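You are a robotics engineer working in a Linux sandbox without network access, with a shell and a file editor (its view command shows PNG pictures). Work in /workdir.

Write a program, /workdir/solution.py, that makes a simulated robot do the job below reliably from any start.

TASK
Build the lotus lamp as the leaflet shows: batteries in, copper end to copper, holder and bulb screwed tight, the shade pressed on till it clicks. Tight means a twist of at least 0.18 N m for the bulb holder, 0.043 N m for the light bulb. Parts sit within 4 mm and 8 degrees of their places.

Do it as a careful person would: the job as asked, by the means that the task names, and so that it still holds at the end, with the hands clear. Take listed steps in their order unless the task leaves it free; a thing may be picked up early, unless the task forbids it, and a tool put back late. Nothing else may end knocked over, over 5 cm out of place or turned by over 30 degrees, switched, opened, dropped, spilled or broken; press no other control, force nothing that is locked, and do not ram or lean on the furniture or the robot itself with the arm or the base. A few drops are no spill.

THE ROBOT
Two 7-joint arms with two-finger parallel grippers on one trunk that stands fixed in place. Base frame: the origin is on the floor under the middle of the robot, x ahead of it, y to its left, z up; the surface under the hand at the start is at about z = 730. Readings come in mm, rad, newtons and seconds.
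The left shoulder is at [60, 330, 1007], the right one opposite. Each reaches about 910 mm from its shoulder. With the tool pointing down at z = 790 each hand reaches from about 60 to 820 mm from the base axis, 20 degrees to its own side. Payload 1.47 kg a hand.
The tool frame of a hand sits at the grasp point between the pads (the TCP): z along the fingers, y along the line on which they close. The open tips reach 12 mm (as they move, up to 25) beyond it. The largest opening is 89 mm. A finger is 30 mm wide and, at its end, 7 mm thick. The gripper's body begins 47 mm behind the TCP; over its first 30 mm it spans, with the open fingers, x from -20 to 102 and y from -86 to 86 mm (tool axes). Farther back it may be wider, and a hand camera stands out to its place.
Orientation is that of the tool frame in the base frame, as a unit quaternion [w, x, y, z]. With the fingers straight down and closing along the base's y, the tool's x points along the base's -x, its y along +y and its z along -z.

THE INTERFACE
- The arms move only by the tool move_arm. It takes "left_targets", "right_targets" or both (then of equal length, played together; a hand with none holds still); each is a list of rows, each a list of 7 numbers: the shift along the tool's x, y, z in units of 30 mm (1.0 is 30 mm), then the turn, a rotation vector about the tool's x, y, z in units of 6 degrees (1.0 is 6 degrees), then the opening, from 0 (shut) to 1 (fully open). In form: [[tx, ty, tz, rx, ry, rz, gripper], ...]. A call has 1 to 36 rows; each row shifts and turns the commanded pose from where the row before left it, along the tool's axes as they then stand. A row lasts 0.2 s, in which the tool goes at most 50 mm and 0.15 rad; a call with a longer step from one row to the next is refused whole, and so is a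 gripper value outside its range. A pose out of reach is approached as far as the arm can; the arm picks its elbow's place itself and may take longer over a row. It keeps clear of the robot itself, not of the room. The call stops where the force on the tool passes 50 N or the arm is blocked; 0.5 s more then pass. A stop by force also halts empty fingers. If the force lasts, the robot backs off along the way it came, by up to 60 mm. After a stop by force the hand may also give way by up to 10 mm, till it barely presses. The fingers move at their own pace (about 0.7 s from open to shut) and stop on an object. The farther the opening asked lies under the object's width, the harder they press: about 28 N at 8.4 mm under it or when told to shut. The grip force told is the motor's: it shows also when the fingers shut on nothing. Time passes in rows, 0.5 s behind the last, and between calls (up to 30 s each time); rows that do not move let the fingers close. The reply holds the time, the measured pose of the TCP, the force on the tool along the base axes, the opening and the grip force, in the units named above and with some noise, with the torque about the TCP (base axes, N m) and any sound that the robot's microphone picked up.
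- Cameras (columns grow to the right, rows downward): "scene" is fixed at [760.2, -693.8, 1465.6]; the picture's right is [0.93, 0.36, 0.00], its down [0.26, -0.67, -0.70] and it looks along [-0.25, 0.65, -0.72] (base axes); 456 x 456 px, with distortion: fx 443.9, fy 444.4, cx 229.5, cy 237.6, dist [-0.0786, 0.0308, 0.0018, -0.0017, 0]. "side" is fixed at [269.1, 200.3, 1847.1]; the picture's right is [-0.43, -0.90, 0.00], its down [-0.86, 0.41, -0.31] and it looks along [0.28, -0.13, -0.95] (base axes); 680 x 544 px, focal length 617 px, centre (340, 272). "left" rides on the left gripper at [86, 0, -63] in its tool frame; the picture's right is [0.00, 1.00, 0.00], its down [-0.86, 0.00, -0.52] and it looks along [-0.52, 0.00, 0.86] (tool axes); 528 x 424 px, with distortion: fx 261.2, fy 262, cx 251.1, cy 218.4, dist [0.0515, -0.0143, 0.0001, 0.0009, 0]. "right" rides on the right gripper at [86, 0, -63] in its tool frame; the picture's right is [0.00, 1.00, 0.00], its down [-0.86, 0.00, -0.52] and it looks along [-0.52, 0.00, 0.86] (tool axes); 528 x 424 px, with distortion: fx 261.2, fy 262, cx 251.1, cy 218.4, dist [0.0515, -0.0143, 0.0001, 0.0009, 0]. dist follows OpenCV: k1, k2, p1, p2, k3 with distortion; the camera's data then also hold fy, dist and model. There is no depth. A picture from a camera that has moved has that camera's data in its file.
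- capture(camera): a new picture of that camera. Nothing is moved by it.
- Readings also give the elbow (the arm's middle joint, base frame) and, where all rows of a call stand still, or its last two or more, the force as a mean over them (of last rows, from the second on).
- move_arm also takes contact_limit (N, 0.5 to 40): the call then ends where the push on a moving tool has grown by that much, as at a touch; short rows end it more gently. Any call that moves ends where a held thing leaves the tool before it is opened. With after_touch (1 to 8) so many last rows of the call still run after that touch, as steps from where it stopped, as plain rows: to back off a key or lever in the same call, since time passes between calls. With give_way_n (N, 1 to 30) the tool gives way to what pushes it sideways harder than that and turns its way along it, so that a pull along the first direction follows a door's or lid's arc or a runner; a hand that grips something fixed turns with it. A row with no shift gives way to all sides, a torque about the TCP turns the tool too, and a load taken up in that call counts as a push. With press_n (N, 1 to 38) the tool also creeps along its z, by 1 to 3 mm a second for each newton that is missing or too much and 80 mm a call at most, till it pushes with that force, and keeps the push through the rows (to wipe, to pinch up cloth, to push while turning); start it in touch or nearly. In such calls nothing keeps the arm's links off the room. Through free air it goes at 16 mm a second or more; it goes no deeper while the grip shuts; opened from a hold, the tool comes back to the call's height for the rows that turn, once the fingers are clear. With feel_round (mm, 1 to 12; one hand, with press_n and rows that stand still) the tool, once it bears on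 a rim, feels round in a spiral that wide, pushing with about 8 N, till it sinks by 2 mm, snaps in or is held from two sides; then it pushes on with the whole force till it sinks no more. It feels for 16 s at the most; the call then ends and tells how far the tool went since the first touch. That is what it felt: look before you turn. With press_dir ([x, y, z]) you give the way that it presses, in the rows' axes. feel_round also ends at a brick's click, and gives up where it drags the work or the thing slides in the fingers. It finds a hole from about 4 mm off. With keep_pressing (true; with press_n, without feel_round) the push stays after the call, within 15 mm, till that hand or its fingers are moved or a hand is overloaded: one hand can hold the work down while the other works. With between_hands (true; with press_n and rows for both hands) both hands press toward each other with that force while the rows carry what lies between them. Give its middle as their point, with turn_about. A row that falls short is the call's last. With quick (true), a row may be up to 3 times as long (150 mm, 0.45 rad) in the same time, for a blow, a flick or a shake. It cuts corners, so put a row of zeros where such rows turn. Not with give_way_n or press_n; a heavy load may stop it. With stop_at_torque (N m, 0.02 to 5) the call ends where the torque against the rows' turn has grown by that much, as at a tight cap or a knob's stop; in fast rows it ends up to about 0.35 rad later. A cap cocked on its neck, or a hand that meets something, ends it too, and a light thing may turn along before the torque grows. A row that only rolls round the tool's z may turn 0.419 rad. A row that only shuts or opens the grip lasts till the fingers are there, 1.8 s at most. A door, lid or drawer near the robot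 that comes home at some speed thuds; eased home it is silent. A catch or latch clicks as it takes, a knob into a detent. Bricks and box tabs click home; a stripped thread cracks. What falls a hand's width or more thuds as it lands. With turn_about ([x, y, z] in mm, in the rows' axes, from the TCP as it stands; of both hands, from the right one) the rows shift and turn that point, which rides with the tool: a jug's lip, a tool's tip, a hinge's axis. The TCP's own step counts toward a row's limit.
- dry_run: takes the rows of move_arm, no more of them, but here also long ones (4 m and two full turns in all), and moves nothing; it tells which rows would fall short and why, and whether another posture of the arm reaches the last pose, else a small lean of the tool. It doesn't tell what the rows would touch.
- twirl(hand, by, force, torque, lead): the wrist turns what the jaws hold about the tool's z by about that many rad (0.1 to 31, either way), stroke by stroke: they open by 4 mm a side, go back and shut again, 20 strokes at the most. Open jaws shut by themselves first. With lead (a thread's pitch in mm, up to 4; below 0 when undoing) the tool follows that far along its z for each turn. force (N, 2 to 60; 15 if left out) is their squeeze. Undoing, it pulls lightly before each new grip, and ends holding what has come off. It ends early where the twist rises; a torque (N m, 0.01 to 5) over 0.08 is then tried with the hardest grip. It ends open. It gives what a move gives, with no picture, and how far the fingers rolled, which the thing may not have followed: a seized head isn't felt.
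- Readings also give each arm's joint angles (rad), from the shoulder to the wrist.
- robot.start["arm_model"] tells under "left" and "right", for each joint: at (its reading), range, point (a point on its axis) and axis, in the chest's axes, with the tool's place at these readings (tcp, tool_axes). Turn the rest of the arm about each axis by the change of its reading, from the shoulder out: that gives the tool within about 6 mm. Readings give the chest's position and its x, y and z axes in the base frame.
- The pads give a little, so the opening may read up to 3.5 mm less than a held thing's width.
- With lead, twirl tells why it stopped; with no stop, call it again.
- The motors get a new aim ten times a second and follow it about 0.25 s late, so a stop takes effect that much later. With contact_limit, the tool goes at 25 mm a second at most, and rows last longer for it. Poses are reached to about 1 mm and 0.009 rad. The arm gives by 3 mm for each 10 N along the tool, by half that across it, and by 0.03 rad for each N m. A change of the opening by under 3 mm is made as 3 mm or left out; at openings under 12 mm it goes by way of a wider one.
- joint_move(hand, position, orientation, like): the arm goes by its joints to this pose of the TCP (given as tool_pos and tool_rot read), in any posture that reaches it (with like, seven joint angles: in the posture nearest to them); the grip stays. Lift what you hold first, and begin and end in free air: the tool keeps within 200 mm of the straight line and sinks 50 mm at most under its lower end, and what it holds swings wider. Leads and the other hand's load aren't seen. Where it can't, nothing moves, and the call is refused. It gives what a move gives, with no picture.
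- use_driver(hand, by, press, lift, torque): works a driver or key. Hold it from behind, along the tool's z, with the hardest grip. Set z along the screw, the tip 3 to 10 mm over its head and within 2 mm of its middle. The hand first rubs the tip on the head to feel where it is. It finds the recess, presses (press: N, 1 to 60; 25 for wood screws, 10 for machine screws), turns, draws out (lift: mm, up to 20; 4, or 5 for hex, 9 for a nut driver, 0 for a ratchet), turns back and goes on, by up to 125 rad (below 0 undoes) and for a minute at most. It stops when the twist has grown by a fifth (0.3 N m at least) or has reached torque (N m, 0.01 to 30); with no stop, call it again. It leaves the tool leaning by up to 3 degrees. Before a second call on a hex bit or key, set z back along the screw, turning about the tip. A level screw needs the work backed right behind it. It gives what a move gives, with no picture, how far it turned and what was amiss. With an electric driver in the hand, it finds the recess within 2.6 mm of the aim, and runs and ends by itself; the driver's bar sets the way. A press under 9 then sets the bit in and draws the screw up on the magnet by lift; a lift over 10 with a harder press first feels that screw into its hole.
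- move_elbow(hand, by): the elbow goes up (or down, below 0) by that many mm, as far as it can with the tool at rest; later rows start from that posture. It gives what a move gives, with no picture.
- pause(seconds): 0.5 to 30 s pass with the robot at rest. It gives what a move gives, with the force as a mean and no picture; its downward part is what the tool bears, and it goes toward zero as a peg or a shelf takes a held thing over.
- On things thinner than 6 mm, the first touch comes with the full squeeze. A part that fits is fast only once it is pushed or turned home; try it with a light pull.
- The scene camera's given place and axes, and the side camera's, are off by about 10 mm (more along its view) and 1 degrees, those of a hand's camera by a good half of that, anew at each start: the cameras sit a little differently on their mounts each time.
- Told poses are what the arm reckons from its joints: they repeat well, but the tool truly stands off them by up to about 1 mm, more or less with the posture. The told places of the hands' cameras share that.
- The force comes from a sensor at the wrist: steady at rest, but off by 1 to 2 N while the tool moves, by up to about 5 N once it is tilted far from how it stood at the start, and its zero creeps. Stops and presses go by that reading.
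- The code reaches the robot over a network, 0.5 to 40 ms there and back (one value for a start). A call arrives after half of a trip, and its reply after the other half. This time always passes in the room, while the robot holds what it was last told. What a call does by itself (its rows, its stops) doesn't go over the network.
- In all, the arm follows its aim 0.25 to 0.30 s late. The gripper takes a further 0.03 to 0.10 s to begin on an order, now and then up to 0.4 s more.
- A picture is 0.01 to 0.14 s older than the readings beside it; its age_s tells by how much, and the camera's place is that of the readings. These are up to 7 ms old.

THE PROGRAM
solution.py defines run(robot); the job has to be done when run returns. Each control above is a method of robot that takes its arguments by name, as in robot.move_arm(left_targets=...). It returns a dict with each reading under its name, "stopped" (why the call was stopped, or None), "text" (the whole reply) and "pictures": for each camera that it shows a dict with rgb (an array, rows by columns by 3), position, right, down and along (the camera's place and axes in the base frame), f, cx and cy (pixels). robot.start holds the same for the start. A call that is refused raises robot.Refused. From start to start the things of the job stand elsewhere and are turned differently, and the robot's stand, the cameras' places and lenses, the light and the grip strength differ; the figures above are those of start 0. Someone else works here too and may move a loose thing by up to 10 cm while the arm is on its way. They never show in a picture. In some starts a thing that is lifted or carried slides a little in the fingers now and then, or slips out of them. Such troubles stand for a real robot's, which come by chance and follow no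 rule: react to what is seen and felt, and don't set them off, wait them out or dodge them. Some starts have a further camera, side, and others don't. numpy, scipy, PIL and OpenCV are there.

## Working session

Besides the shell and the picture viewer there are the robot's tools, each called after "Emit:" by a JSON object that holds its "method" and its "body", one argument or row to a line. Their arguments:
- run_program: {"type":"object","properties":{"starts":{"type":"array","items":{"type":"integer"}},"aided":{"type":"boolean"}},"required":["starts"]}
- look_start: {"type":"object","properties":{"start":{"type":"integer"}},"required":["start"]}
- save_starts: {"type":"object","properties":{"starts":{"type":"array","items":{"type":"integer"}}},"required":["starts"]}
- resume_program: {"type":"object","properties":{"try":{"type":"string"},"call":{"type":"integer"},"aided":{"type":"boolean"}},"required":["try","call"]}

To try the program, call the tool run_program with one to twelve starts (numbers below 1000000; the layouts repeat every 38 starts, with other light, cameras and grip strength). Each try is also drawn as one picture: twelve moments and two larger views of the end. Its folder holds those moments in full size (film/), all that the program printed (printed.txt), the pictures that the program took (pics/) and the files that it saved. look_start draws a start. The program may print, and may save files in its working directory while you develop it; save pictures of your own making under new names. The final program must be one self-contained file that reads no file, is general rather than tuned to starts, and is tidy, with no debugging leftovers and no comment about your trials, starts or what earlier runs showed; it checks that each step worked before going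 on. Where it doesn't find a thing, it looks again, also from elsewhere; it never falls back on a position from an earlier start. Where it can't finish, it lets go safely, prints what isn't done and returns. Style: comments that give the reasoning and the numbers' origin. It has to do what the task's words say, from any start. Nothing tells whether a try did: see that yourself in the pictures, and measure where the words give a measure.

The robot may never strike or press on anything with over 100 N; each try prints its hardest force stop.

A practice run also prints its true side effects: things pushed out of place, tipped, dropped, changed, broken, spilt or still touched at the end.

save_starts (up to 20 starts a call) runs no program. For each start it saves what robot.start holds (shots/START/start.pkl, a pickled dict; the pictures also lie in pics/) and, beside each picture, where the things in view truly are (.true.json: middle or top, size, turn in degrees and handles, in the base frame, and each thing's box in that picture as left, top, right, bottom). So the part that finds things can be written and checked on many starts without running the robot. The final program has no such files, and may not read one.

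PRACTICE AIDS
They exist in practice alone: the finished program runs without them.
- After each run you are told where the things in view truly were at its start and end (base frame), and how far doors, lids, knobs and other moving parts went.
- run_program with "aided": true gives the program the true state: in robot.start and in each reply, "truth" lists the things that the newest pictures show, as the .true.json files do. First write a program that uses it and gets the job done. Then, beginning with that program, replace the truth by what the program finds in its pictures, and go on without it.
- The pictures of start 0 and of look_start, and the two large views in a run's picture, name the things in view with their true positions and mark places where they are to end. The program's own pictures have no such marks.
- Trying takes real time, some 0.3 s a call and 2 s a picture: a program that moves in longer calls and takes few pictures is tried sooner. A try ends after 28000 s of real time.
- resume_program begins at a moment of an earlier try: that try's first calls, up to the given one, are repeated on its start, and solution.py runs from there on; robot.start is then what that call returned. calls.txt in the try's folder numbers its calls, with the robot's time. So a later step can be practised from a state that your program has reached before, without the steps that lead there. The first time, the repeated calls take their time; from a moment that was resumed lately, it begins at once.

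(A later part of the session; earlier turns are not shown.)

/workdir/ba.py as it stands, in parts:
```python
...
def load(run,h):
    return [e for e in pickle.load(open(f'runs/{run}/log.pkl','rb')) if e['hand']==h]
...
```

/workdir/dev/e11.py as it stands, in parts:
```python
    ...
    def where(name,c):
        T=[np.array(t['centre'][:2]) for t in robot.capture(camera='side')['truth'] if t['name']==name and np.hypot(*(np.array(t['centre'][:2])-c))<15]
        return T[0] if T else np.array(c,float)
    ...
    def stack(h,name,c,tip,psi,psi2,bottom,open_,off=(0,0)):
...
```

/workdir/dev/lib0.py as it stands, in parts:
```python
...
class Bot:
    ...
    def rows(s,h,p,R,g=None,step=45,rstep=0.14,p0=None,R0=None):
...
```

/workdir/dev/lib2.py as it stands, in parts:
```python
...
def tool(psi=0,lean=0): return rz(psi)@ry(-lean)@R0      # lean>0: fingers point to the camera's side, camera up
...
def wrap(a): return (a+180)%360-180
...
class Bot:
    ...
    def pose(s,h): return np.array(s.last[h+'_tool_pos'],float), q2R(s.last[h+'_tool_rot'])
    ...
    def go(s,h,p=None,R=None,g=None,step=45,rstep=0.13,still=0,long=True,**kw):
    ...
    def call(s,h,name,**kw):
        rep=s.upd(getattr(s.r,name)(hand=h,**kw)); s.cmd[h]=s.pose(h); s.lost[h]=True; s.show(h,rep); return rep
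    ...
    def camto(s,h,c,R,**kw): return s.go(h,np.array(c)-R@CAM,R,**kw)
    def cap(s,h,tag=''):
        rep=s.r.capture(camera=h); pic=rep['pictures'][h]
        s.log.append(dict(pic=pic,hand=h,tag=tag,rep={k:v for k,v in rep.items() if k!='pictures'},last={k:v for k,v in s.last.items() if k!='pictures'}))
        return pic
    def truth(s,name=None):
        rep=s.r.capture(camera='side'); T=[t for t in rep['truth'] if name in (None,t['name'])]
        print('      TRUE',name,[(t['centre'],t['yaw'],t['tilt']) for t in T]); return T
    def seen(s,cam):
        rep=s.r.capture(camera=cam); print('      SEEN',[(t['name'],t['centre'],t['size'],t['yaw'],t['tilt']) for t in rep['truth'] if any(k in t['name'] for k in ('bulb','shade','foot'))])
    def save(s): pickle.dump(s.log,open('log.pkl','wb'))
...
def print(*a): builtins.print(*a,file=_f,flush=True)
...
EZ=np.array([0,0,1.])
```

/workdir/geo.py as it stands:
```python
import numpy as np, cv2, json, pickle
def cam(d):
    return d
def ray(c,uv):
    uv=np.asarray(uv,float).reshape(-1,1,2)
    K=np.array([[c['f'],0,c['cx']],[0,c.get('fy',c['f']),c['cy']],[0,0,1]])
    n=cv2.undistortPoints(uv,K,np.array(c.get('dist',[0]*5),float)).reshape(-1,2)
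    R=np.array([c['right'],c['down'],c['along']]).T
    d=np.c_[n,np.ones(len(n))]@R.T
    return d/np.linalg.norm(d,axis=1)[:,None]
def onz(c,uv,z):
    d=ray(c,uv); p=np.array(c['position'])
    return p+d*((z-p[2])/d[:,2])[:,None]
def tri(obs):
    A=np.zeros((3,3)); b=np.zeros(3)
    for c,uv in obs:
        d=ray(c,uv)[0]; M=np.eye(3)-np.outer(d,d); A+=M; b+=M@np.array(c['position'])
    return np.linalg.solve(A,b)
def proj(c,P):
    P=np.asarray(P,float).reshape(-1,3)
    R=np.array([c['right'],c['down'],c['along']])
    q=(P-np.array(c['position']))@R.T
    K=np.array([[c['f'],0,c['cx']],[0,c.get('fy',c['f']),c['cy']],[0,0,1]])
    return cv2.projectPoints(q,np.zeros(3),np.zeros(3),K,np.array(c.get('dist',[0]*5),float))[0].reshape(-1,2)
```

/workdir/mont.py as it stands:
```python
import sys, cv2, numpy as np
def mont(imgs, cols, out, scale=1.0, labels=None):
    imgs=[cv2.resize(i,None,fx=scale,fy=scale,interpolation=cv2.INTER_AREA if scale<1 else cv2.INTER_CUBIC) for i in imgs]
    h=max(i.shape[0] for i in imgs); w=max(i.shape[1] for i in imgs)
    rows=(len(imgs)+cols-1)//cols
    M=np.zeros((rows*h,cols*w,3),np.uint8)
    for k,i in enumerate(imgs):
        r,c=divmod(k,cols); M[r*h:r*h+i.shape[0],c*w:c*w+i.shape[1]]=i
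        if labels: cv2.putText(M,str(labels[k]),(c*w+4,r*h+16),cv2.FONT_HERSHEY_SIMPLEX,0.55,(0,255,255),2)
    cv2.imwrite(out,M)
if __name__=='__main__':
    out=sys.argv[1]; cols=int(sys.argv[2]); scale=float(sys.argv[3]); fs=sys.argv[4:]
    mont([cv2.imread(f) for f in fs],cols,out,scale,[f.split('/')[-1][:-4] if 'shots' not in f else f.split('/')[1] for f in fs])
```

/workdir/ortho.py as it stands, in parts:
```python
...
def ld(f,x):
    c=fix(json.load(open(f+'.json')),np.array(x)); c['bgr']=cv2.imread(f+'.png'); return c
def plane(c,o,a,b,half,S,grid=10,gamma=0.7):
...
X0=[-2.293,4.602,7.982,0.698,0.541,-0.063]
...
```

```bash
cd /workdir; grep -E "==|TRUE|SEEN|\['|\[\"|28\.[0-9] j7.*XX" runs/014_start0/log.txt | sed -e 's/the force on the tool changed by as much.*/TOUCH/' -e 's/ T \[[^]]*\]//' | cut -c1-330; tail -3 runs/014_start0/calls.txt
```

```text
== foot cover
r [555.9  79.1 915.9] e [ 0.9  0.1 -0.1] 0.35 F [-0.3, 0.1, 0.5] gap 39.9 0.1 j7 -0.09 t 33.8 ['heard: thud']
      TRUE foot cover [([555.0, 78.0, 764.0], 134.0, 0)]
== stem sleeve
r [555.4  78.8 916. ] e [ 0.4 -0.2  0. ] 0.17 F [-0.1, 0.1, 0.4] gap 29.7 0.0 j7 -0.10 t 57.0 ['heard: thud']
      TRUE stem sleeve [([555.0, 78.0, 792.0], -167.0, 0), ([452.0, -219.0, 744.0], -13.0, 0), ([606.0, -17.0, 738.0], -177.0, 90)]
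== leaf pair
      TRUE leaf pair [([657.0, -90.0, 743.0], 23.0, 11), ([556.0, 79.0, 807.0], 175.0, 0)]
== stem sleeve
      TRUE stem sleeve [([555.0, 78.0, 792.0], -167.0, 0), ([555.0, 78.0, 820.0], 13.0, 0), ([606.0, -17.0, 738.0], -177.0, 90)]
== leaf pair
r [555.8  79.2 977.5] e [ 0.8  0.2 61.5] 0.77 F [-0.1, -0.4, 0.7] gap 22.1 27.8 j7 -0.93 t 122.8 ["stopped in row 2 (right hand): TOUCH
      TRUE leaf pair [([555.0, 79.0, 835.0], 79.0, 0), ([556.0, 79.0, 807.0], 175.0, 0)]
== lying
r [605.7 -16.4 760.7] e [-0.3  0.6  3.7] 0.41 F [-0.4, 0.1, 1.0] gap 30.0 0.0 j7 1.82 t 135.1 ["stopped in row 7 (right hand): TOUCH
      TRUE stem sleeve [([555.0, 78.0, 792.0], -167.0, 0), ([555.0, 79.0, 820.0], 11.0, 0), ([555.0, 79.0, 848.0], 17.0, 180)]
== calyx
      TRUE calyx [([553.0, 80.0, 863.0], 148.0, 0)]
== large petal tier
      TRUE large petal tier [([556.0, 79.0, 885.0], -84.0, 0)]
== spacer
l [555.3  78.6 984.6] e [ 0.3 -0.4 14.3] 0.08 F [-0.2, -0.1, -0.1] gap 18.2 28.0 j7 0.04 t 220.3 ["stopped in row 5 (left hand): TOUCH
l [554.5  78.6 913.1] e [ -0.6  -0.4 -71.5] 0.42 F [-0.3, -0.1, 0.8] gap 18.2 27.9 j7 0.02 t 226.9 ['the left tool went since the first touch: [-1.1, -0.2, -71.6]', 'stopped in row 3 (left hand): it sank and bears again, or is held from two sides; the commanded pose is now the measured one']
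      TRUE spacer [([556.0, 79.0, 890.0], 32.0, 0), ([377.0, 260.0, 740.0], -16.0, 0)]
== medium petal tier
l [556.   78.2 929.8] e [ 0.  -0.8 13.8] 0.55 F [-0.2, -0.6, 0.7] gap 20.8 28.4 j7 0.03 t 248.4 ["stopped in row 7 (left hand): TOUCH
      TRUE medium petal tier [([556.0, 79.0, 915.0], 135.0, 0)]
== spacer
l [556.2  78.5 936.5] e [ 0.2 -0.5 20.5] 0.18 F [-0.5, -0.4, 1.0] gap 17.2 28.0 j7 0.02 t 269.0 ["stopped in row 5 (left hand): TOUCH
      TRUE spacer [([556.0, 79.0, 890.0], 33.0, 0), ([556.0, 79.0, 915.0], -37.0, 0)]
== small petal tier
l [368.5 473.3 774.1] e [ 0.5 -0.7  1.1] 0.32 F [-0.3, -0.2, -0.1] gap 30.0 0.1 j7 -0.31 t 279.4 ["stopped in row 7 (left hand): TOUCH
l [558.3  79.1 996.4] e [ 2.3  0.1 15.3] 0.22 F [-0.3, -0.2, 0.2] gap 21.4 27.4 j7 0.03 t 290.3 ["stopped in row 5 (left hand): TOUCH
l [555.3  78.3 957.7] e [ -1.1  -0.6 -38.7] 0.50 F [-0.6, 0.0, 1.2] gap 21.4 28.1 j7 0.02 t 295.3 ['the left tool went since the first touch: [-1.7, -0.8, -38.1]', 'stopped in row 3 (left hand): it sank and bears again, or is held from two sides; the commanded pose is now the measured one']
      TRUE small petal tier [([555.0, 79.0, 941.0], -56.0, 0)]
== stamen crown
l [556.4  78.5 961.5] e [ 0.4 -0.5 45.5] 0.32 F [-0.4, -0.4, 0.9] gap 42.2 28.4 j7 0.03 t 315.9 ["stopped in row 3 (left hand): TOUCH
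      TRUE stamen crown [([555.0, 79.0, 941.0], -115.0, 1)]
      SEEN [('lamp foot', [556.0, 79.0, 844.0], [120.0, 120.0, 228.0], 114.0, 0), ('foot cover', [555.0, 78.0, 764.0], [111.0, 108.0, 40.0], 134.0, 0)]
      SEEN [('lamp foot', [556.0, 79.0, 844.0], [120.0, 120.0, 228.0], 114.0, 0), ('foot cover', [555.0, 78.0, 764.0], [111.0, 108.0, 40.0], 134.0, 0)]
      SEEN [('lamp foot', [556.0, 79.0, 844.0], [120.0, 120.0, 228.0], 114.0, 0), ('foot cover', [555.0, 78.0, 764.0], [111.0, 108.0, 40.0], 134.0, 0)]
224 326.9 s capture
225 326.9 s capture
226 329.2 s move_arm
```

```bash
cd /workdir; sed -n 196,212p runs/014_start0/calls.txt; ls runs/014_start0/pics/*right.png; python3 - <<'E'
from ortho import *
import glob
fs=sorted(glob.glob('runs/014_start0/pics/*right.png'))[-6::2]
ex,ey,ez=np.eye(3)
ims=[plane(ld(f[:-4],X0),o,ex,ey,40,6) for f,o in zip(fs,([537,-84,768],[460,-305,747],[345,-365,750]))]
mont(ims,3,'tmp/a.png')
E
```

```text
196 295.3 s move_arm
197 296.7 s move_arm
198 296.7 s capture
199 297.9 s move_arm
200 300.0 s move_arm
201 300.0 s capture
202 300.0 s capture
203 302.0 s move_arm
204 303.6 s move_arm
205 305.3 s move_arm
206 307.1 s move_arm
207 308.1 s move_arm
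208 309.6 s move_arm
209 311.8 s move_arm
210 312.9 s move_arm
211 314.5 s move_arm
212 315.9 s move_arm
runs/014_start0/pics/000_right.png
runs/014_start0/pics/108_right.png
runs/014_start0/pics/115_right.png
runs/014_start0/pics/123_right.png
runs/014_start0/pics/255_right.png
runs/014_start0/pics/256_right.png
runs/014_start0/pics/258_right.png
runs/014_start0/pics/259_right.png
runs/014_start0/pics/261_right.png
runs/014_start0/pics/262_right.png
```

View /workdir/tmp/a.png

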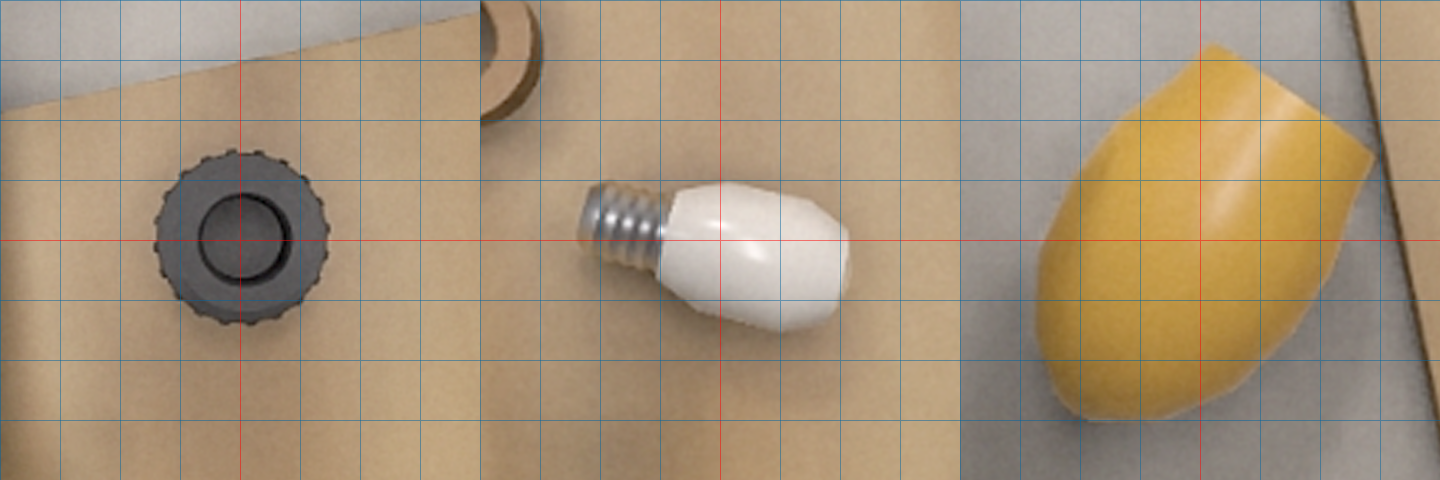

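```bash
cd /workdir; cat > dev/e12.py <<'E'
def run(robot):
    b=Bot(robot); F=np.array([555.5,78.7,0.]); b.grip['left']=0.
    h='left'; b.go(h,F+EZ*995,tool(-20),still=2); b.go(h,F+EZ*988,still=2); r=b.go(h,F+EZ*975,step=4,contact_limit=9)
    b.go(h,g=47/89,still=3); b.go(h,F+EZ*1020,still=1); b.go(h,[400,300,1030],tool(0),still=1); b.truth('stamen crown')
    h='right'; print('== holder'); p=np.array([537.5,-84,771.])
    b.go(h,p+EZ*100,tool(20),g=44/89,still=1); b.go(h,p+EZ*30,still=2); b.go(h,p,step=5,contact_limit=4); b.go(h,g=0,still=1)
    dz=b.pose(h)[0][2]-736
    b.go(h,p+EZ*60); b.cap(h); b.go(h,[520,-80,1030]); b.go(h,F+EZ*(958+dz+20),tool(40),still=2); b.go(h,F+EZ*(958+dz+4),still=2); b.cap(h)
    r=b.go(h,F+EZ*(946+dz),step=3,contact_limit=6); b.cap(h); b.seen(h)
    r=b.go(h,still=2,press_n=8,feel_round=3); b.seen(h)
    for k in range(6):
        r=b.call(h,'twirl',by=12,force=15,torque=0.25,lead=1.5); print(r['text'][:600]); b.seen(h)
        if r['stopped']: break
    b.cap(h)
    b.go(h,F+EZ*1040,still=1); b.go(h,[400,-250,1030],tool(0),still=1)
    b.save()
E
cat dev/lib2.py dev/e12.py > solution.py
```

```text
(no output)
```

Emit:
{"method": "resume_program", "body": {
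  "try": "runs/014_start0",
  "call": 209,
  "aided": true
}}

```text
start 0: the program ran to its end; ended at 472 s after 31 calls; force stops 0; side effects: lotus holder is still touched; picture: runs/015_start0/film.png
truly, at the start (base frame, mm): lamp foot middle [555.0, 79.0, 844.0], turned 114.0 degrees; battery middle [384.0, -119.0, 743.0], turned -78.0 degrees; battery middle [397.0, -182.0, 743.0], turned -78.0 degrees; foot cover middle [619.0, -357.0, 756.0], turned 93.0 degrees; stem sleeve middle [601.0, -263.0, 744.0], turned 143.0 degrees; leaf pair middle [657.0, -90.0, 743.0], turned 23.0 degrees; stem sleeve middle [452.0, -219.0, 744.0], turned -13.0 degrees; leaf pair middle [667.0, -179.0, 743.0], turned -168.0 degrees; stem sleeve middle [606.0, -17.0, 738.0], turned -177.0 degrees; calyx middle [466.0, 348.0, 743.0], turned 173.0 degrees; large petal tier middle [658.0, 482.0, 752.0], turned -62.0 degrees; spacer middle [508.0, 541.0, 740.0], turned 50.0 degrees; medium petal tier middle [593.0, 257.0, 757.0], turned 151.0 degrees; spacer middle [377.0, 260.0, 740.0], turned -16.0 degrees; small petal tier middle [368.0, 474.0, 758.0], turned -39.0 degrees; stamen crown middle [460.0, 267.0, 741.0], turned -97.0 degrees
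truly, at the end (base frame, mm): lamp foot middle [401.0, -253.0, 880.0], turned 87.0 degrees; battery middle [383.0, -119.0, 743.0], turned -78.0 degrees; battery middle [396.0, -182.0, 743.0], turned -78.0 degrees; foot cover middle [400.0, -255.0, 800.0], turned 107.0 degrees; leaf pair middle [401.0, -253.0, 871.0], turned 52.0 degrees; stem sleeve middle [401.0, -253.0, 855.0], turned -16.0 degrees; leaf pair middle [401.0, -254.0, 843.0], turned 148.0 degrees; stem sleeve middle [401.0, -253.0, 883.0], turned -14.0 degrees; calyx middle [399.0, -250.0, 898.0], turned 121.0 degrees; large petal tier middle [401.0, -252.0, 921.0], turned -111.0 degrees; spacer middle [401.0, -253.0, 926.0], turned 6.0 degrees; medium petal tier middle [401.0, -252.0, 951.0], turned 108.0 degrees; spacer middle [401.0, -252.0, 951.0], turned -64.0 degrees; small petal tier middle [401.0, -251.0, 977.0], turned -84.0 degrees; stamen crown middle [401.0, -252.0, 976.0], turned -152.0 degrees; bulb holder middle [401.0, -251.0, 998.0], turned 158.0 degrees
```

```bash
cd /workdir; cat runs/015_start0/log.txt | sed -e 's/the force on the tool changed by as much.*/TOUCH/' -e "s/('foot cover[^)]*)//" | cut -c1-520
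```

```text
l [555.1  78.4 995.5] e [-0.4 -0.3  0.5] 0.36 F [-0.1, -0.2, 0.1] T [0.02, -0.04, 0.01] gap 42.2 27.7 j7 0.03 t 312.9 
l [556.4  78.6 987.4] e [ 0.9 -0.1 -0.6] 0.35 F [0.0, -0.1, -0.1] T [0.01, -0.02, 0.0] gap 42.2 27.7 j7 0.03 t 314.1 
l [555.8  78.6 975.2] e [ 0.3 -0.1  0.2] 0.17 F [1.5, -2.3, 0.9] T [-0.04, -0.06, 0.01] gap 42.2 27.8 j7 0.02 t 315.5 
l [555.7  79.  974.9] e [ 0.2  0.3 -0.1] 0.17 F [-0.1, -0.3, -0.3] T [0.04, -0.04, 0.01] gap 46.5 0.0 j7 0.02 t 317.1 
l [ 555.5   79.2 1019.2] e [ 0.   0.5 -0.8] 0.17 F [-0.1, -0.1, 0.0] T [0.01, -0.02, 0.01] gap 46.5 0.0 j7 0.03 t 318.9 
l [ 400.5  300.5 1029.8] e [ 0.5  0.5 -0.2] 0.28 F [-0.2, -0.6, 0.0] T [0.07, -0.04, -0.01] gap 46.5 0.0 j7 0.34 t 321.8 
      TRUE stamen crown [([556.0, 78.0, 940.0], -125.0, 0)]
== holder
r [537.1 -84.5 870.5] e [-0.4 -0.5 -0.5] 0.38 F [0.0, -0.2, 0.5] T [0.03, -0.02, -0.01] gap 43.6 0.0 j7 0.08 t 323.8 
r [538.5 -83.6 801.2] e [1.  0.4 0.2] 0.46 F [-0.1, -0.2, 0.3] T [0.03, -0.02, -0.01] gap 43.6 0.0 j7 0.05 t 325.2 
r [537.3 -83.8 771. ] e [-0.2  0.2  0. ] 0.46 F [0.0, -0.3, 0.6] T [0.04, -0.01, -0.01] gap 43.6 0.1 j7 0.04 t 327.2 
r [537.3 -83.9 771.1] e [-0.2  0.1  0.1] 0.38 F [-0.2, -0.2, 0.8] T [0.05, -0.04, 0.0] gap 31.7 27.8 j7 0.04 t 328.4 
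r [537.3 -84.  831. ] e [-0.2  0.   0. ] 0.36 F [0.0, -0.3, 0.1] T [0.04, 0.0, 0.0] gap 31.7 27.9 j7 0.06 t 329.3 
r [ 520.   -79.6 1030.4] e [0.  0.4 0.4] 0.44 F [-0.3, -0.4, 0.1] T [0.05, -0.04, -0.01] gap 31.7 27.2 j7 0.13 t 331.1 
r [ 555.1   78.8 1013.5] e [-0.4  0.1  0.4] 0.29 F [-0.1, -0.3, -0.1] T [0.03, -0.02, -0.01] gap 31.7 27.4 j7 -0.04 t 332.9 
r [555.3  78.7 997.2] e [-0.2  0.   0.1] 0.33 F [0.0, -0.3, 0.1] T [0.03, -0.01, -0.01] gap 31.7 27.6 j7 -0.04 t 334.0 
r [555.7  78.8 986. ] e [0.2 0.1 4.9] 0.43 F [-1.2, -1.7, 5.6] T [-0.01, 0.06, -0.01] gap 31.7 27.8 j7 -0.04 t 335.8 
      SEEN [('lamp foot', [556.0, 79.0, 844.0], [120.0, 120.0, 228.0], 114.0, 0), ]
r [556.3  80.8 986.2] e [0.8 2.1 5.1] 0.58 F [-1.5, -6.4, 9.3] T [-0.09, 0.01, -0.03] gap 31.7 27.5 j7 -0.02 t 352.6 ['the right tool went since the first touch: [0.6, 2.1, 0.4]']
      SEEN [('lamp foot', [556.0, 79.0, 845.0], [120.0, 120.0, 228.0], 114.0, 1), ]
r [554.5  78.8 983.8] e   F [-0.2, -0.1, 0.2] T [0.01, -0.04, -0.01] gap 47.5 0.0 j7 2.49 t 394.9 ['fingers rolled: 12.008', 'strokes: 5']
clock: 394.9
left_tool_pos: [399.9, 300.6, 1030.6]
left_tool_rot: [-0.002, 1.0, -0.001, 0.001]
left_wrist_force: [-0.1, -0.3, 0.2]
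left_mean force: [-0.16, -0.46, 0.21]
left_wrist_torque: [0.05, -0.04, 0.0]
left_finger_gap: 46.5
left_finger_force: 0.1
left_joint angles: [0.717, -0.55, -0.499, 2.297, -0.264, 1.344, 0.34]
left_elbow: [-8.9, 424.0, 1281.1]
right_tool_pos: [554.5, 78.8, 983.8]
right_tool_rot: [0.005, -0.588, 0.809, -0.005]
right_wrist_force: [-0.2, -0.1, 0.2]
right_mean force: [-0.23, 0.01, 0.35]
right_wrist_torque: [0.01, -0.04, -0.01]
right_finger_gap: 47.5
right_finger_force: 0
      SEEN [('lamp foot', [555.0, 79.0, 844.0], [120.0, 120.0, 228.0], 113.0, 0), ]
r [556.   78.9 981. ] e   F [-0.5, -0.3, 0.7] T [0.03, -0.09, 0.0] gap 47.2 0.1 j7 1.98 t 445.4 ['fingers rolled: 12.008', 'strokes: 5']
clock: 445.4
left_tool_pos: [399.9, 300.6, 1030.6]
left_tool_rot: [-0.002, 1.0, -0.001, 0.001]
left_wrist_force: [-0.1, -0.4, 0.0]
left_mean force: [-0.07, -0.35, 0.13]
left_wrist_torque: [0.07, -0.03, 0.0]
left_finger_gap: 46.5
left_finger_force: 0.0
left_joint angles: [0.716, -0.55, -0.497, 2.297, -0.264, 1.344, 0.34]
left_elbow: [-9.0, 423.1, 1280.9]
right_tool_pos: [556.0, 78.9, 981.0]
right_tool_rot: [0.004, 0.788, -0.616, 0.004]
right_wrist_force: [-0.5, -0.3, 0.7]
right_mean force: [-0.65, -0.31, 0.65]
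right_wrist_torque: [0.03, -0.09, 0.0]
right_finger_gap: 47.2
right_finger_force: 0.1
      SEEN [('lamp foot', [555.0, 79.0, 844.0], [120.0, 120.0, 228.0], 113.0, 0), ]
r [554.7  79.1 980.9] e   F [-0.4, -0.2, 0.6] T [0.03, -0.07, 0.0] gap 47.5 0.2 j7 0.41 t 468.5 ['fingers rolled: 1.309', 'strokes: 3', 'stopped: the twist at the wrist rose to the torque asked for']
clock: 468.5
left_tool_pos: [399.9, 300.6, 1030.6]
left_tool_rot: [-0.002, 1.0, -0.001, 0.001]
left_wrist_force: [-0.2, -0.5, 0.1]
left_mean force: [-0.09, -0.36, 0.12]
left_wrist_torque: [0.07, -0.05, 0.0]
left_finger_gap: 46.5
left_finger_force: 0.1
left_joint angles: [0.716, -0.55, -0.497, 2.297, -0.264, 1.344, 0.34]
left_elbow: [-9.0, 423.1, 1280.9]
right_tool_pos: [554.7, 79.1, 980.9]
right_tool_rot: [0.007, 0.987, 0.161, 0.003]
right_wrist_force: [-0.4, -0.2, 0.6]
right_mean force: [-0.17, 0.0, 0.63]
right_wrist_torque: [0.03, -0.07, 0.0]
right_finger_gap: 47.5
right_finger_force: 0.2
ri
      SEEN [('lamp foot', [555.0, 79.0, 844.0], [120.0, 120.0, 228.0], 113.0, 0), ]
r [ 555.7   79.1 1038.9] e [ 0.2  0.4 -1.1] 0.12 F [-0.1, -0.3, -13.7] T [0.0, -0.09, -0.02] gap 22.4 27.8 j7 0.04 t 469.9 
r [ 400.4 -251.4 1029.6] e [ 0.4 -1.4 -0.4] 0.28 F [0.1, -0.3, -13.6] T [0.07, -0.09, 0.0] gap 22.1 28.4 j7 0.23 t 472.5 
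```

```bash
cd /workdir; grep -n twirl runs/015_start0/calls.txt; tail -8 runs/015_start0/calls.txt; cat > dev/e13.py <<'E'
def run(robot):
    b=Bot(robot); h='right'; b.grip[h]=47.5/89; b.grip['left']=47/89
    F=np.array([555.5,78.7,0.]); b.go(h,F+EZ*1040,still=1); b.go(h,[400,-250,1030],tool(0),g=1,still=1)
    def look(c,psi,lean,dist):
        R=tool(psi,lean); al=R@np.array([-.52,0,.86]); dn=R@np.array([-.86,0,-.52])
        b.camto(h,np.array(c)-al*dist+dn*dist*.25,R,still=1); b.cap(h,'b')
    for c,a in (((460,-305,747),-11),((341,-368,752),-125)):
        look(c,0,31,150)
        for psi in (90,-90): 
            look(c,wrap(a+psi),-12,170)
        look(c,a,0,170); look(c,wrap(a+180),-5,170)
    b.go(h,[400,-250,1030],tool(0),still=1)
    for psi,lean in ((40,31),(40,80),(0,60),(80,60)): 
        R=tool(psi,lean); b.go(h,F+EZ*1010-R[:,2]*70,R,still=1); b.cap(h,'l')
    b.go(h,[400,-250,1030],tool(0),still=1)
    b.save()
E
cat dev/lib2.py dev/e13.py > solution.py
```

```text
232:232 394.9 s twirl
234:234 445.4 s twirl
236:236 468.5 s twirl
233 394.9 s capture
234 445.4 s twirl
235 445.4 s capture
236 468.5 s twirl
237 468.5 s capture
238 468.5 s capture
239 469.9 s move_arm
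240 472.5 s move_arm
```

Emit:
{"method": "resume_program", "body": {
  "try": "runs/015_start0",
  "call": 236,
  "aided": true
}}

```text
start 0: the program ran to its end; ended at 538 s after 33 calls; force stops 0; side effects: none; picture: runs/016_start0/film.png
truly, at the start (base frame, mm): lamp foot middle [555.0, 79.0, 844.0], turned 114.0 degrees; battery middle [384.0, -119.0, 743.0], turned -78.0 degrees; battery middle [397.0, -182.0, 743.0], turned -78.0 degrees; foot cover middle [619.0, -357.0, 756.0], turned 93.0 degrees; stem sleeve middle [601.0, -263.0, 744.0], turned 143.0 degrees; leaf pair middle [657.0, -90.0, 743.0], turned 23.0 degrees; stem sleeve middle [452.0, -219.0, 744.0], turned -13.0 degrees; leaf pair middle [667.0, -179.0, 743.0], turned -168.0 degrees; stem sleeve middle [606.0, -17.0, 738.0], turned -177.0 degrees; calyx middle [466.0, 348.0, 743.0], turned 173.0 degrees; large petal tier middle [658.0, 482.0, 752.0], turned -62.0 degrees; spacer middle [508.0, 541.0, 740.0], turned 50.0 degrees; medium petal tier middle [593.0, 257.0, 757.0], turned 151.0 degrees; spacer middle [377.0, 260.0, 740.0], turned -16.0 degrees; small petal tier middle [368.0, 474.0, 758.0], turned -39.0 degrees; stamen crown middle [460.0, 267.0, 741.0], turned -97.0 degrees
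truly, at the end (base frame, mm): lamp foot middle [555.0, 79.0, 844.0], turned 113.0 degrees; battery middle [383.0, -119.0, 743.0], turned -78.0 degrees; battery middle [396.0, -182.0, 743.0], turned -78.0 degrees; foot cover middle [555.0, 79.0, 764.0], turned 133.0 degrees; stem sleeve middle [555.0, 79.0, 792.0], turned -168.0 degrees; leaf pair middle [555.0, 79.0, 835.0], turned 78.0 degrees; leaf pair middle [555.0, 79.0, 807.0], turned 174.0 degrees; calyx middle [552.0, 81.0, 863.0], turned 147.0 degrees; large petal tier middle [555.0, 79.0, 885.0], turned -85.0 degrees; medium petal tier middle [555.0, 79.0, 915.0], turned 133.0 degrees; small petal tier middle [555.0, 79.0, 942.0], turned -58.0 degrees; stamen crown middle [555.0, 79.0, 941.0], turned -126.0 degrees; bulb holder middle [555.0, 79.0, 962.0], turned -176.0 degrees; light bulb middle [459.0, -306.0, 747.0], turned 81.0 degrees; bud shade middle [341.0, -369.0, 752.0], turned -125.0 degrees; parts board middle [516.0, -220.0, 739.0], turned -78.0 degrees
```

```bash
cd /workdir; grep -c . runs/016_start0/log.txt; grep -E "\['|\[\"" runs/016_start0/log.txt | cut -c1-300; python3 mont.py tmp/a.png 5 0.6 $(ls runs/016_start0/pics/*right.png | tail -14); ls runs/016_start0/pics/*right.png | tail -14
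```

```text
18
r [ 327.7 -350.5  819.8] e [65.2 17.5 15.2] 49.70 F [-0.2, -0.3, 0.8] T [0.03, 0.01, 0.02] gap 88.8 0.1 j7 -0.15 t 497.6 ["right hand out of reach, approached as far as the arm can: row 17 (row 17: the arm would meet the robot's body; short by 7.0 mm and 0.087 rad)"]
r [ 540.2   24.6 1044.7] e [-4.8  5.6 -0.3] 9.09 F [0.0, 0.2, 0.9] T [-0.12, 0.04, 0.01] gap 88.8 0.2 j7 -3.06 t 534.4 ['right hand out of reach, approached as far as the arm can: row 14 (row 14: joint 7 at its end (1 is at the shoulder); short by 3.0 mm and 0.052 rad)']
runs/016_start0/pics/284_right.png
runs/016_start0/pics/286_right.png
runs/016_start0/pics/288_right.png
runs/016_start0/pics/290_right.png
runs/016_start0/pics/292_right.png
runs/016_start0/pics/295_right.png
runs/016_start0/pics/297_right.png
runs/016_start0/pics/299_right.png
runs/016_start0/pics/302_right.png
runs/016_start0/pics/304_right.png
runs/016_start0/pics/308_right.png
runs/016_start0/pics/310_right.png
runs/016_start0/pics/312_right.png
runs/016_start0/pics/314_right.png
```

View /workdir/tmp/a.png

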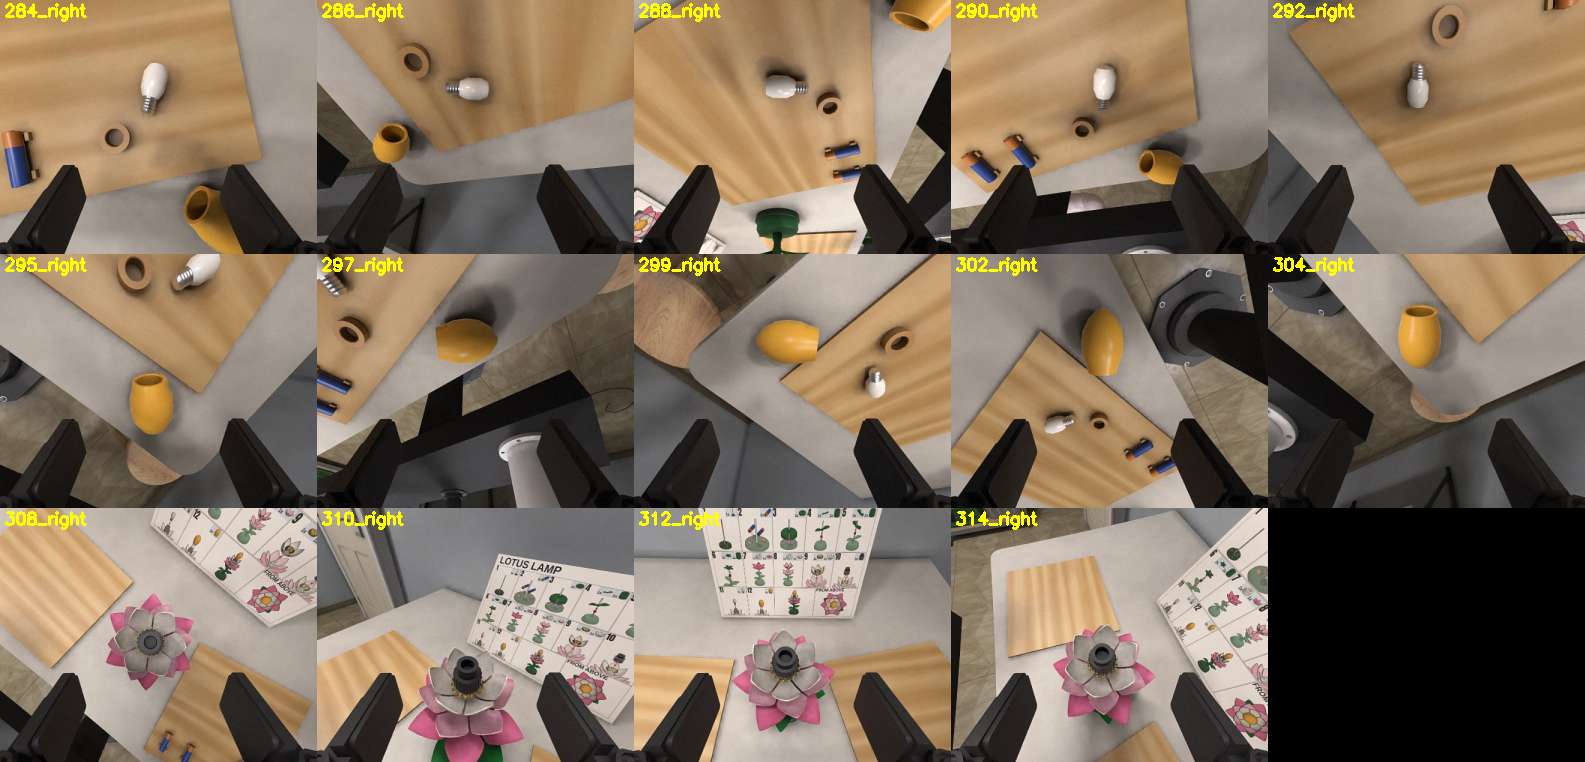

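```bash
cd /workdir; cat > lay.py <<'E'
import json,glob,numpy as np,cv2
from geo import *
from mont import mont
ims=[]
for s in range(38):
    c=json.load(open(f'shots/{s}/pics/000_side.json')); im=cv2.imread(f'shots/{s}/pics/000_side.png')
    S=.2*1.0
    y,x=np.meshgrid(np.arange(750,-600,-1/S/1.25*1.0),np.arange(1000,200,-1/S/1.25*1.0))
    uv=proj(c,np.stack([x,y,0*x+736],-1).reshape(-1,3)).reshape(*x.shape,2).astype(np.float32)
    w=cv2.remap(im,uv[...,0],uv[...,1],cv2.INTER_LINEAR)
    th={}
    for f in glob.glob(f'shots/{s}/pics/*.true.json'):
        for t in json.load(open(f))['things']: th[(t['name'],tuple(t['centre']))]=t
    P=lambda p:(int((750-p[1])*.25),int((1000-p[0])*.25))
    for t in th.values(): cv2.circle(w,P(t['centre']),max(2,int(t['size'][0]/8)),(0,0,255) if t['name']=='lamp foot' else (255,255,0),1)
    for sh in ((60,330),(60,-330)): cv2.circle(w,P(sh),int(640*.25),(0,255,255),1)
    ims.append(w)
mont(ims[:20],4,'tmp/a.png',1,list(range(20))); mont(ims[20:],4,'tmp/b.png',1,list(range(20,38)))
E
python3 lay.py
```

```text
(no output)
```

View /workdir/tmp/a.png

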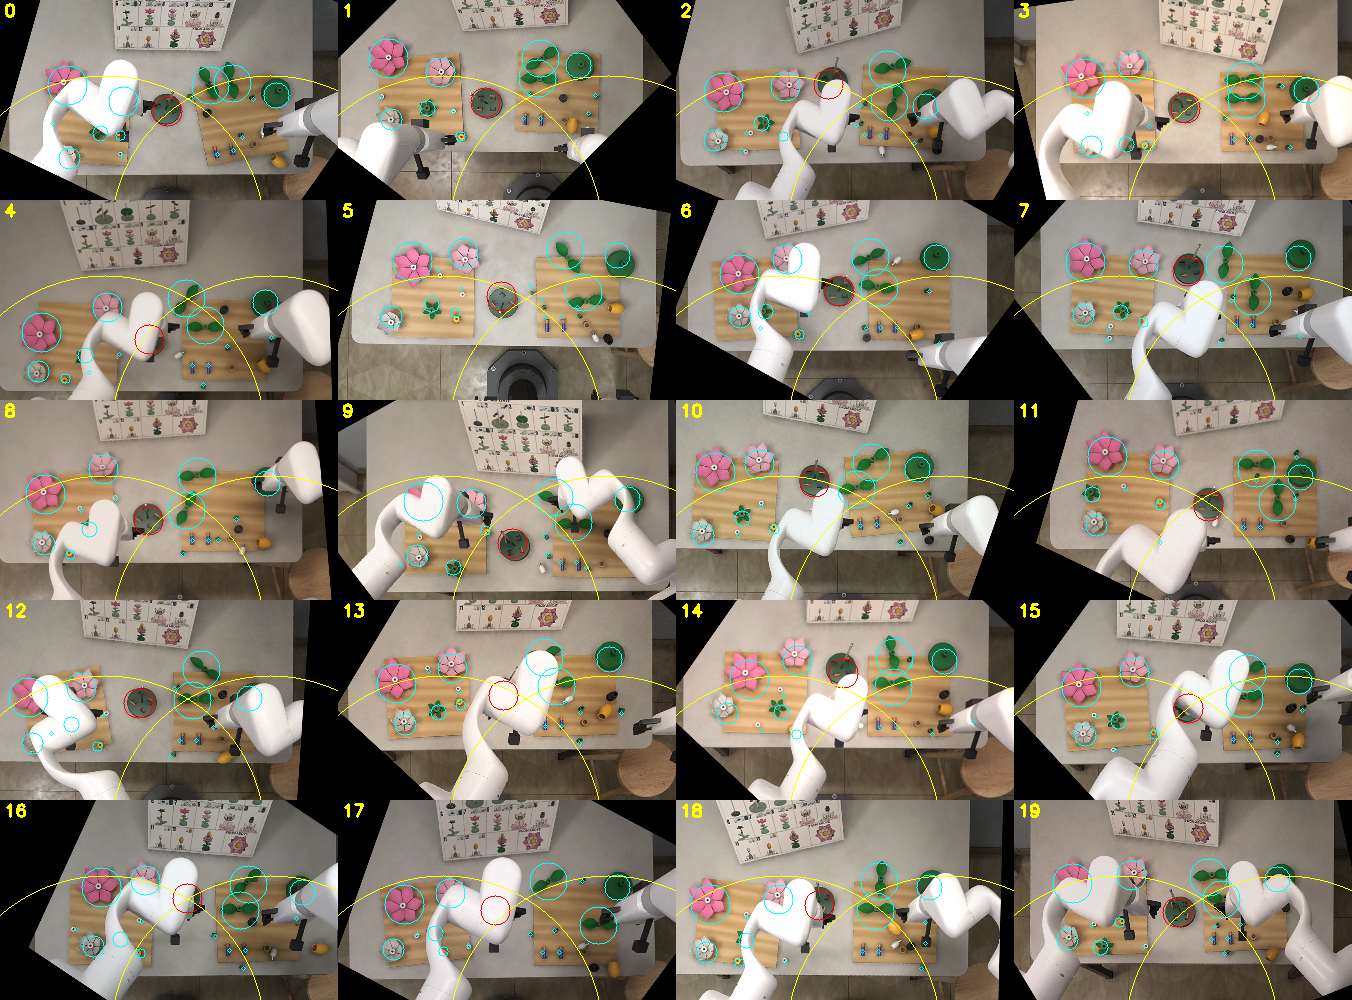

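```bash
cd /workdir; cat > fit0.py <<'E'
import numpy as np, cv2, json, pickle
from scipy.spatial.transform import Rotation as Rot
np.set_printoptions(precision=2,suppress=True,linewidth=160)
EZ=np.array([0,0,1.])
def unit(v): return v/np.linalg.norm(v,axis=-1,keepdims=True)
def turn(v): return Rot.from_rotvec(v).as_matrix()
def rz(d): return turn(EZ*np.radians(d))
class View:
    def __init__(s,pic,x=np.zeros(6)):
        s.rgb=pic['rgb']; s.f=np.array([pic['f'],pic.get('fy',pic['f'])]); s.c=np.array([pic['cx'],pic['cy']]); s.dist=np.array(pic.get('dist',[0]*5),float)
        A=Rot.from_matrix(np.array([pic['right'],pic['down'],pic['along']]).T).as_matrix(); x=np.array(x)
        s.pos=np.array(pic['position'])+A@x[:3]; s.axes=A@turn(np.radians(x[3:]))
        l=np.log(cv2.GaussianBlur(s.rgb.astype(np.float32),(0,0),.6)+16)
        s.feat=np.dstack([l.mean(2),1.3*(l[...,0]-l[...,1]),1.3*((l[...,0]+l[...,1])/2-l[...,2])])
    def project(s,P):
        q=(P-s.pos)@s.axes; z=np.maximum(q[...,2],1); x=q[...,0]/z; y=q[...,1]/z
        r=np.minimum(x*x+y*y,3); k1,k2,p1,p2,k3=s.dist; k=1+r*(k1+r*(k2+r*k3))
        return np.stack([x*k+2*p1*x*y+p2*(r+2*x*x),y*k+p1*(r+2*y*y)+2*p2*x*y],-1)*s.f+s.c
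    def sample(s,img,P):
        uv=s.project(P).astype(np.float32)
        return cv2.remap(img,uv[...,0],uv[...,1],cv2.INTER_LINEAR,borderMode=cv2.BORDER_REPLICATE)
def load(f,x):
    c=json.load(open(f+'.json')); c['rgb']=cv2.imread(f+'.png')[...,::-1].copy(); return View(c,x)
def along(line,step):
    line=np.array(line,float); P=[];T=[]
    for a,b in zip(line[:-1],line[1:]):
        n=max(1,round(np.linalg.norm(b-a)/step)); t=(np.arange(n)[:,None]+.5)/n
        P.append(a+t*(b-a)); T.append(np.tile(unit(b-a),(n,1)))
    return np.vstack(P),np.vstack(T)
class Shape:
    def __init__(s,profile,rings=(),outline=None,fold=1,step=2.):
        s.profile=np.array(profile,float); s.fold=fold
        p,t=along(s.profile,step); a=np.arctan2(-t[:,0],t[:,1])
        d=np.diff(s.profile,axis=0); sa=np.arctan2(-d[:,0],d[:,1])
        for k in range(1,len(d)):
            if sa[k]>sa[k-1] and not any(np.allclose(s.profile[k],r) for r in rings):
                m=np.arange(sa[k-1],sa[k],.08)[1:]; a=np.r_[a,m]; p=np.vstack([p,np.tile(s.profile[k],(len(m),1))])
        s.wall=np.c_[p,np.cos(a),np.sin(a)]
        P=[];T=[]
        for r,z in rings:
            w=np.linspace(0,2*np.pi,int(np.clip(2*np.pi*r/step,20,60)),endpoint=False)
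            P.append(np.c_[r*np.cos(w),r*np.sin(w),0*w+z]); T.append(np.c_[-np.sin(w),np.cos(w),0*w])
        if outline is not None:
            p,t=along(outline,step*1.5); p=np.vstack([p,p*[1,-1,1]]); t=np.vstack([t,t*[1,-1,1]])
            for k in range(fold): R=rz(360*k/fold); P.append(p@R.T); T.append(t@R.T)
        s.P=np.vstack(P); s.T=np.vstack(T)
    def edges(s,eye):
        r,z,nr,nz=s.wall.T
        c=(r*nr-nz*(eye[2]-z))/np.maximum(nr*np.hypot(*eye[:2]),1e-6); ok=abs(c)<1
        w=np.arctan2(eye[1],eye[0])+np.r_[np.arccos(c[ok]),-np.arccos(c[ok])]; r,z,nr,nz=np.tile(s.wall[ok],(2,1)).T
        P=np.vstack([np.c_[r*np.cos(w),r*np.sin(w),z],s.P]); N=np.vstack([np.c_[nr*np.cos(w),nr*np.sin(w),nz],unit(np.cross(s.T,s.P-eye))])
        Q=P[:,None]+unit(eye-P)[:,None]*np.array([1,2,4,7,11,16,22,30.])[:,None]
        hid=(np.hypot(Q[...,0],Q[...,1])<np.interp(Q[...,2]+.05,s.profile[:,1],s.profile[:,0],0,0)-.2)&(Q[...,2]>s.profile[0,1]+.05)
        ok=~hid.any(1)
        return P[ok],N[ok]
def measure(shape,views,p,R,reach):
    out=[]; k=np.linspace(-1,1,25)
    for v in views:
        P,N=shape.edges(R.T@(v.pos-p)); P=P@R.T+p; N=N@R.T
        px=np.linalg.norm(P.mean(0)-v.pos)/v.f[0]
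        S=P[:,None]+N[:,None]*(k*reach)[:,None]
        g=np.linalg.norm(v.sample(v.feat,S+N[:,None]*px*.7)-v.sample(v.feat,S-N[:,None]*px*.7),axis=2)
        peak=np.zeros_like(g); peak[:,1:-1]=(g[:,1:-1]>=g[:,:-2])&(g[:,1:-1]>g[:,2:])
        j=np.clip(np.argmax(peak*np.sqrt(g)*np.exp(-k*k),1),1,23); i=np.arange(len(j))
        a,b,c=g[i,j-1],g[i,j],g[i,j+1]
        off=(k[j]+np.clip(.5*(a-c)/np.minimum(a-2*b+c,-1e-6),-.5,.5)/12)*reach
        uv=v.project(P); inside=(uv>2).all(1)&(uv<np.array(v.rgb.shape[1::-1])-3).all(1)
        out.append(np.c_[P,N,off,np.clip((b-.03)/.15,0,1)*peak[i,j]*inside,0*off+px])
    return np.vstack(out)
def fit(shape,views,p,R,reaches=(6,6,4,4,3,3,2,2,1.5,1.5)):
    p=np.array(p,float)
    for reach in reaches:
        M=measure(shape,views,p,R,reach); P,N,off,w=M[:,:3],M[:,3:6],M[:,6],M[:,7]
        c=P.mean(0); J=np.c_[N,np.cross(P-c,N)]; x=np.zeros(6)
        for it in range(4):
            W=w/(1+((off-J@x)/(reach/(2+it)))**2)
            x=np.linalg.solve(J.T@(J*W[:,None])+np.diag([.3]*3+[60]*3),J.T@(W*off))
        D=turn(x[3:]); p=c+x[:3]+D@(p-c); R=D@R
    M=measure(shape,views,p,R,1.5)
    return p,R,(M[:,7]*np.exp(-.5*(M[:,6]/M[:,8])**2)).mean()
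def draw(shape,v,p,R,half=50,S=4):
    P,N=shape.edges(R.T@(v.pos-p)); uv=v.project(P@R.T+p); c=uv.mean(0); 
    half=max(half,int(abs(uv-c).max())+5); S=200/half
    M=np.array([[S,0,200-S*c[0]],[0,S,200-S*c[1]]]); im=cv2.warpAffine(v.rgb[...,::-1].copy(),M,(400,400),flags=cv2.INTER_CUBIC)
    for q in uv: cv2.circle(im,tuple(int(a*8) for a in M@[*q,1]),8,(0,0,255),-1,cv2.LINE_AA,3)
    return im
def axis_frame(a):
    a=unit(np.array(a,float)); x=unit(np.cross([.3,.1,1.] if abs(a[2])<.9 else [0,1.,0],a)); return np.c_[x,np.cross(a,x),a]
def learn(make,q,sets,iters=12,reach=(3,3,2,2,2,2,1.5,1.5,1.5,1.5,1.5,1.5),prior=.5):
    """sets: list of [views,p,R]; q: shape parameters"""
    from scipy.spatial import cKDTree
    q=np.array(q,float)
    for it in range(iters):
        sh=make(q); rows=[]; n=len(q)+6*len(sets)
        shs=[make(q+np.eye(len(q))[k]*.05) for k in range(len(q))]
        for si,(views,p,R) in enumerate(sets):
            for v in views:
                M=measure(sh,[v],p,R,reach[it]); P,N=M[:,:3],M[:,3:6]; J=np.zeros((len(M),n))
                J[:,len(q)+6*si:len(q)+6*si+6]=np.c_[N,np.cross(P-p,N)]
                for k,s2 in enumerate(shs):
                    P2=s2.edges(R.T@(v.pos-p))[0]@R.T+p; d,i=cKDTree(P2).query(P)
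                    J[:,k]=np.where(d<.12,((P2[i]-P)*N).sum(1)/.05,0)
                rows.append(np.c_[J,M[:,6:8]])
        A=np.vstack(rows); J,off,w=A[:,:-2],A[:,-2],A[:,-1]; x=np.zeros(n)
        for k in range(4):
            W=w/(1+((off-J@x)/(reach[it]/(2+k)))**2); x=np.linalg.solve(J.T@(J*W[:,None])+np.diag([prior]*len(q)+([.3]*3+[60]*3)*len(sets)),J.T@(W*off))
        q+=x[:len(q)]
        for si,st in enumerate(sets):
            y=x[len(q)+6*si:][:6]; st[1]=st[1]+y[:3]; st[2]=turn(y[3:])@st[2]
    return q
X0=[-2.293,4.602,7.982,0.698,0.541,-0.063]
E
cat > t1.py <<'E'
from fit0 import *
from mont import mont
L=lambda ns:[load(f'runs/016_start0/pics/{n}_right',X0) for n in ns]
bv=L([284,286,288,290,292]); sv=L([295,297,299,302,304])
def bulb(q): 
    pr=[(5,0),(q[0],2),(q[0],q[1]),(q[2],q[1]+.01),(q[3],q[4]),(q[5],q[6]),(q[7],q[8])]; return Shape(pr,[pr[3],pr[-1]])
def shade(q):
    pr=[(q[0],0),(q[1],8),(q[2],18),(q[3],30),(q[4],42),(q[5],52),(q[6],60),(3,q[7])]; return Shape(pr,[pr[0],(q[8],0)])
sets=[[bv,np.array([436.5,-301,744]),axis_frame([45,-9,5])]]
q=learn(bulb,[6.8,14,7.5,11,24,12,35,7.5,45],sets); print(q,sets[0][1],sets[0][2][:,2])
ims=[draw(bulb(q),v,*sets[0][1:],half=30) for v in bv]
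sets=[[sv,np.array([360,-342,752]),axis_frame([-36,-51,0])]]
q=learn(shade,[16,18.5,21.5,22.5,20,15,9,65,13],sets); print(q,sets[0][1],sets[0][2][:,2])
ims+=[draw(shade(q),v,*sets[0][1:]) for v in sv]
mont(ims,5,'tmp/a.png',.8)
E
python3 t1.py
```

```text
[ 6.25 14.04  7.61 11.   21.98 11.15 35.69  7.78 43.12] [ 437.47 -301.    746.49] [ 0.97 -0.23  0.04]
[15.71 17.04 20.5  21.6  19.71 14.53  5.96 61.88 15.68] [ 359.63 -342.67  755.89] [-0.57 -0.81 -0.12]
```

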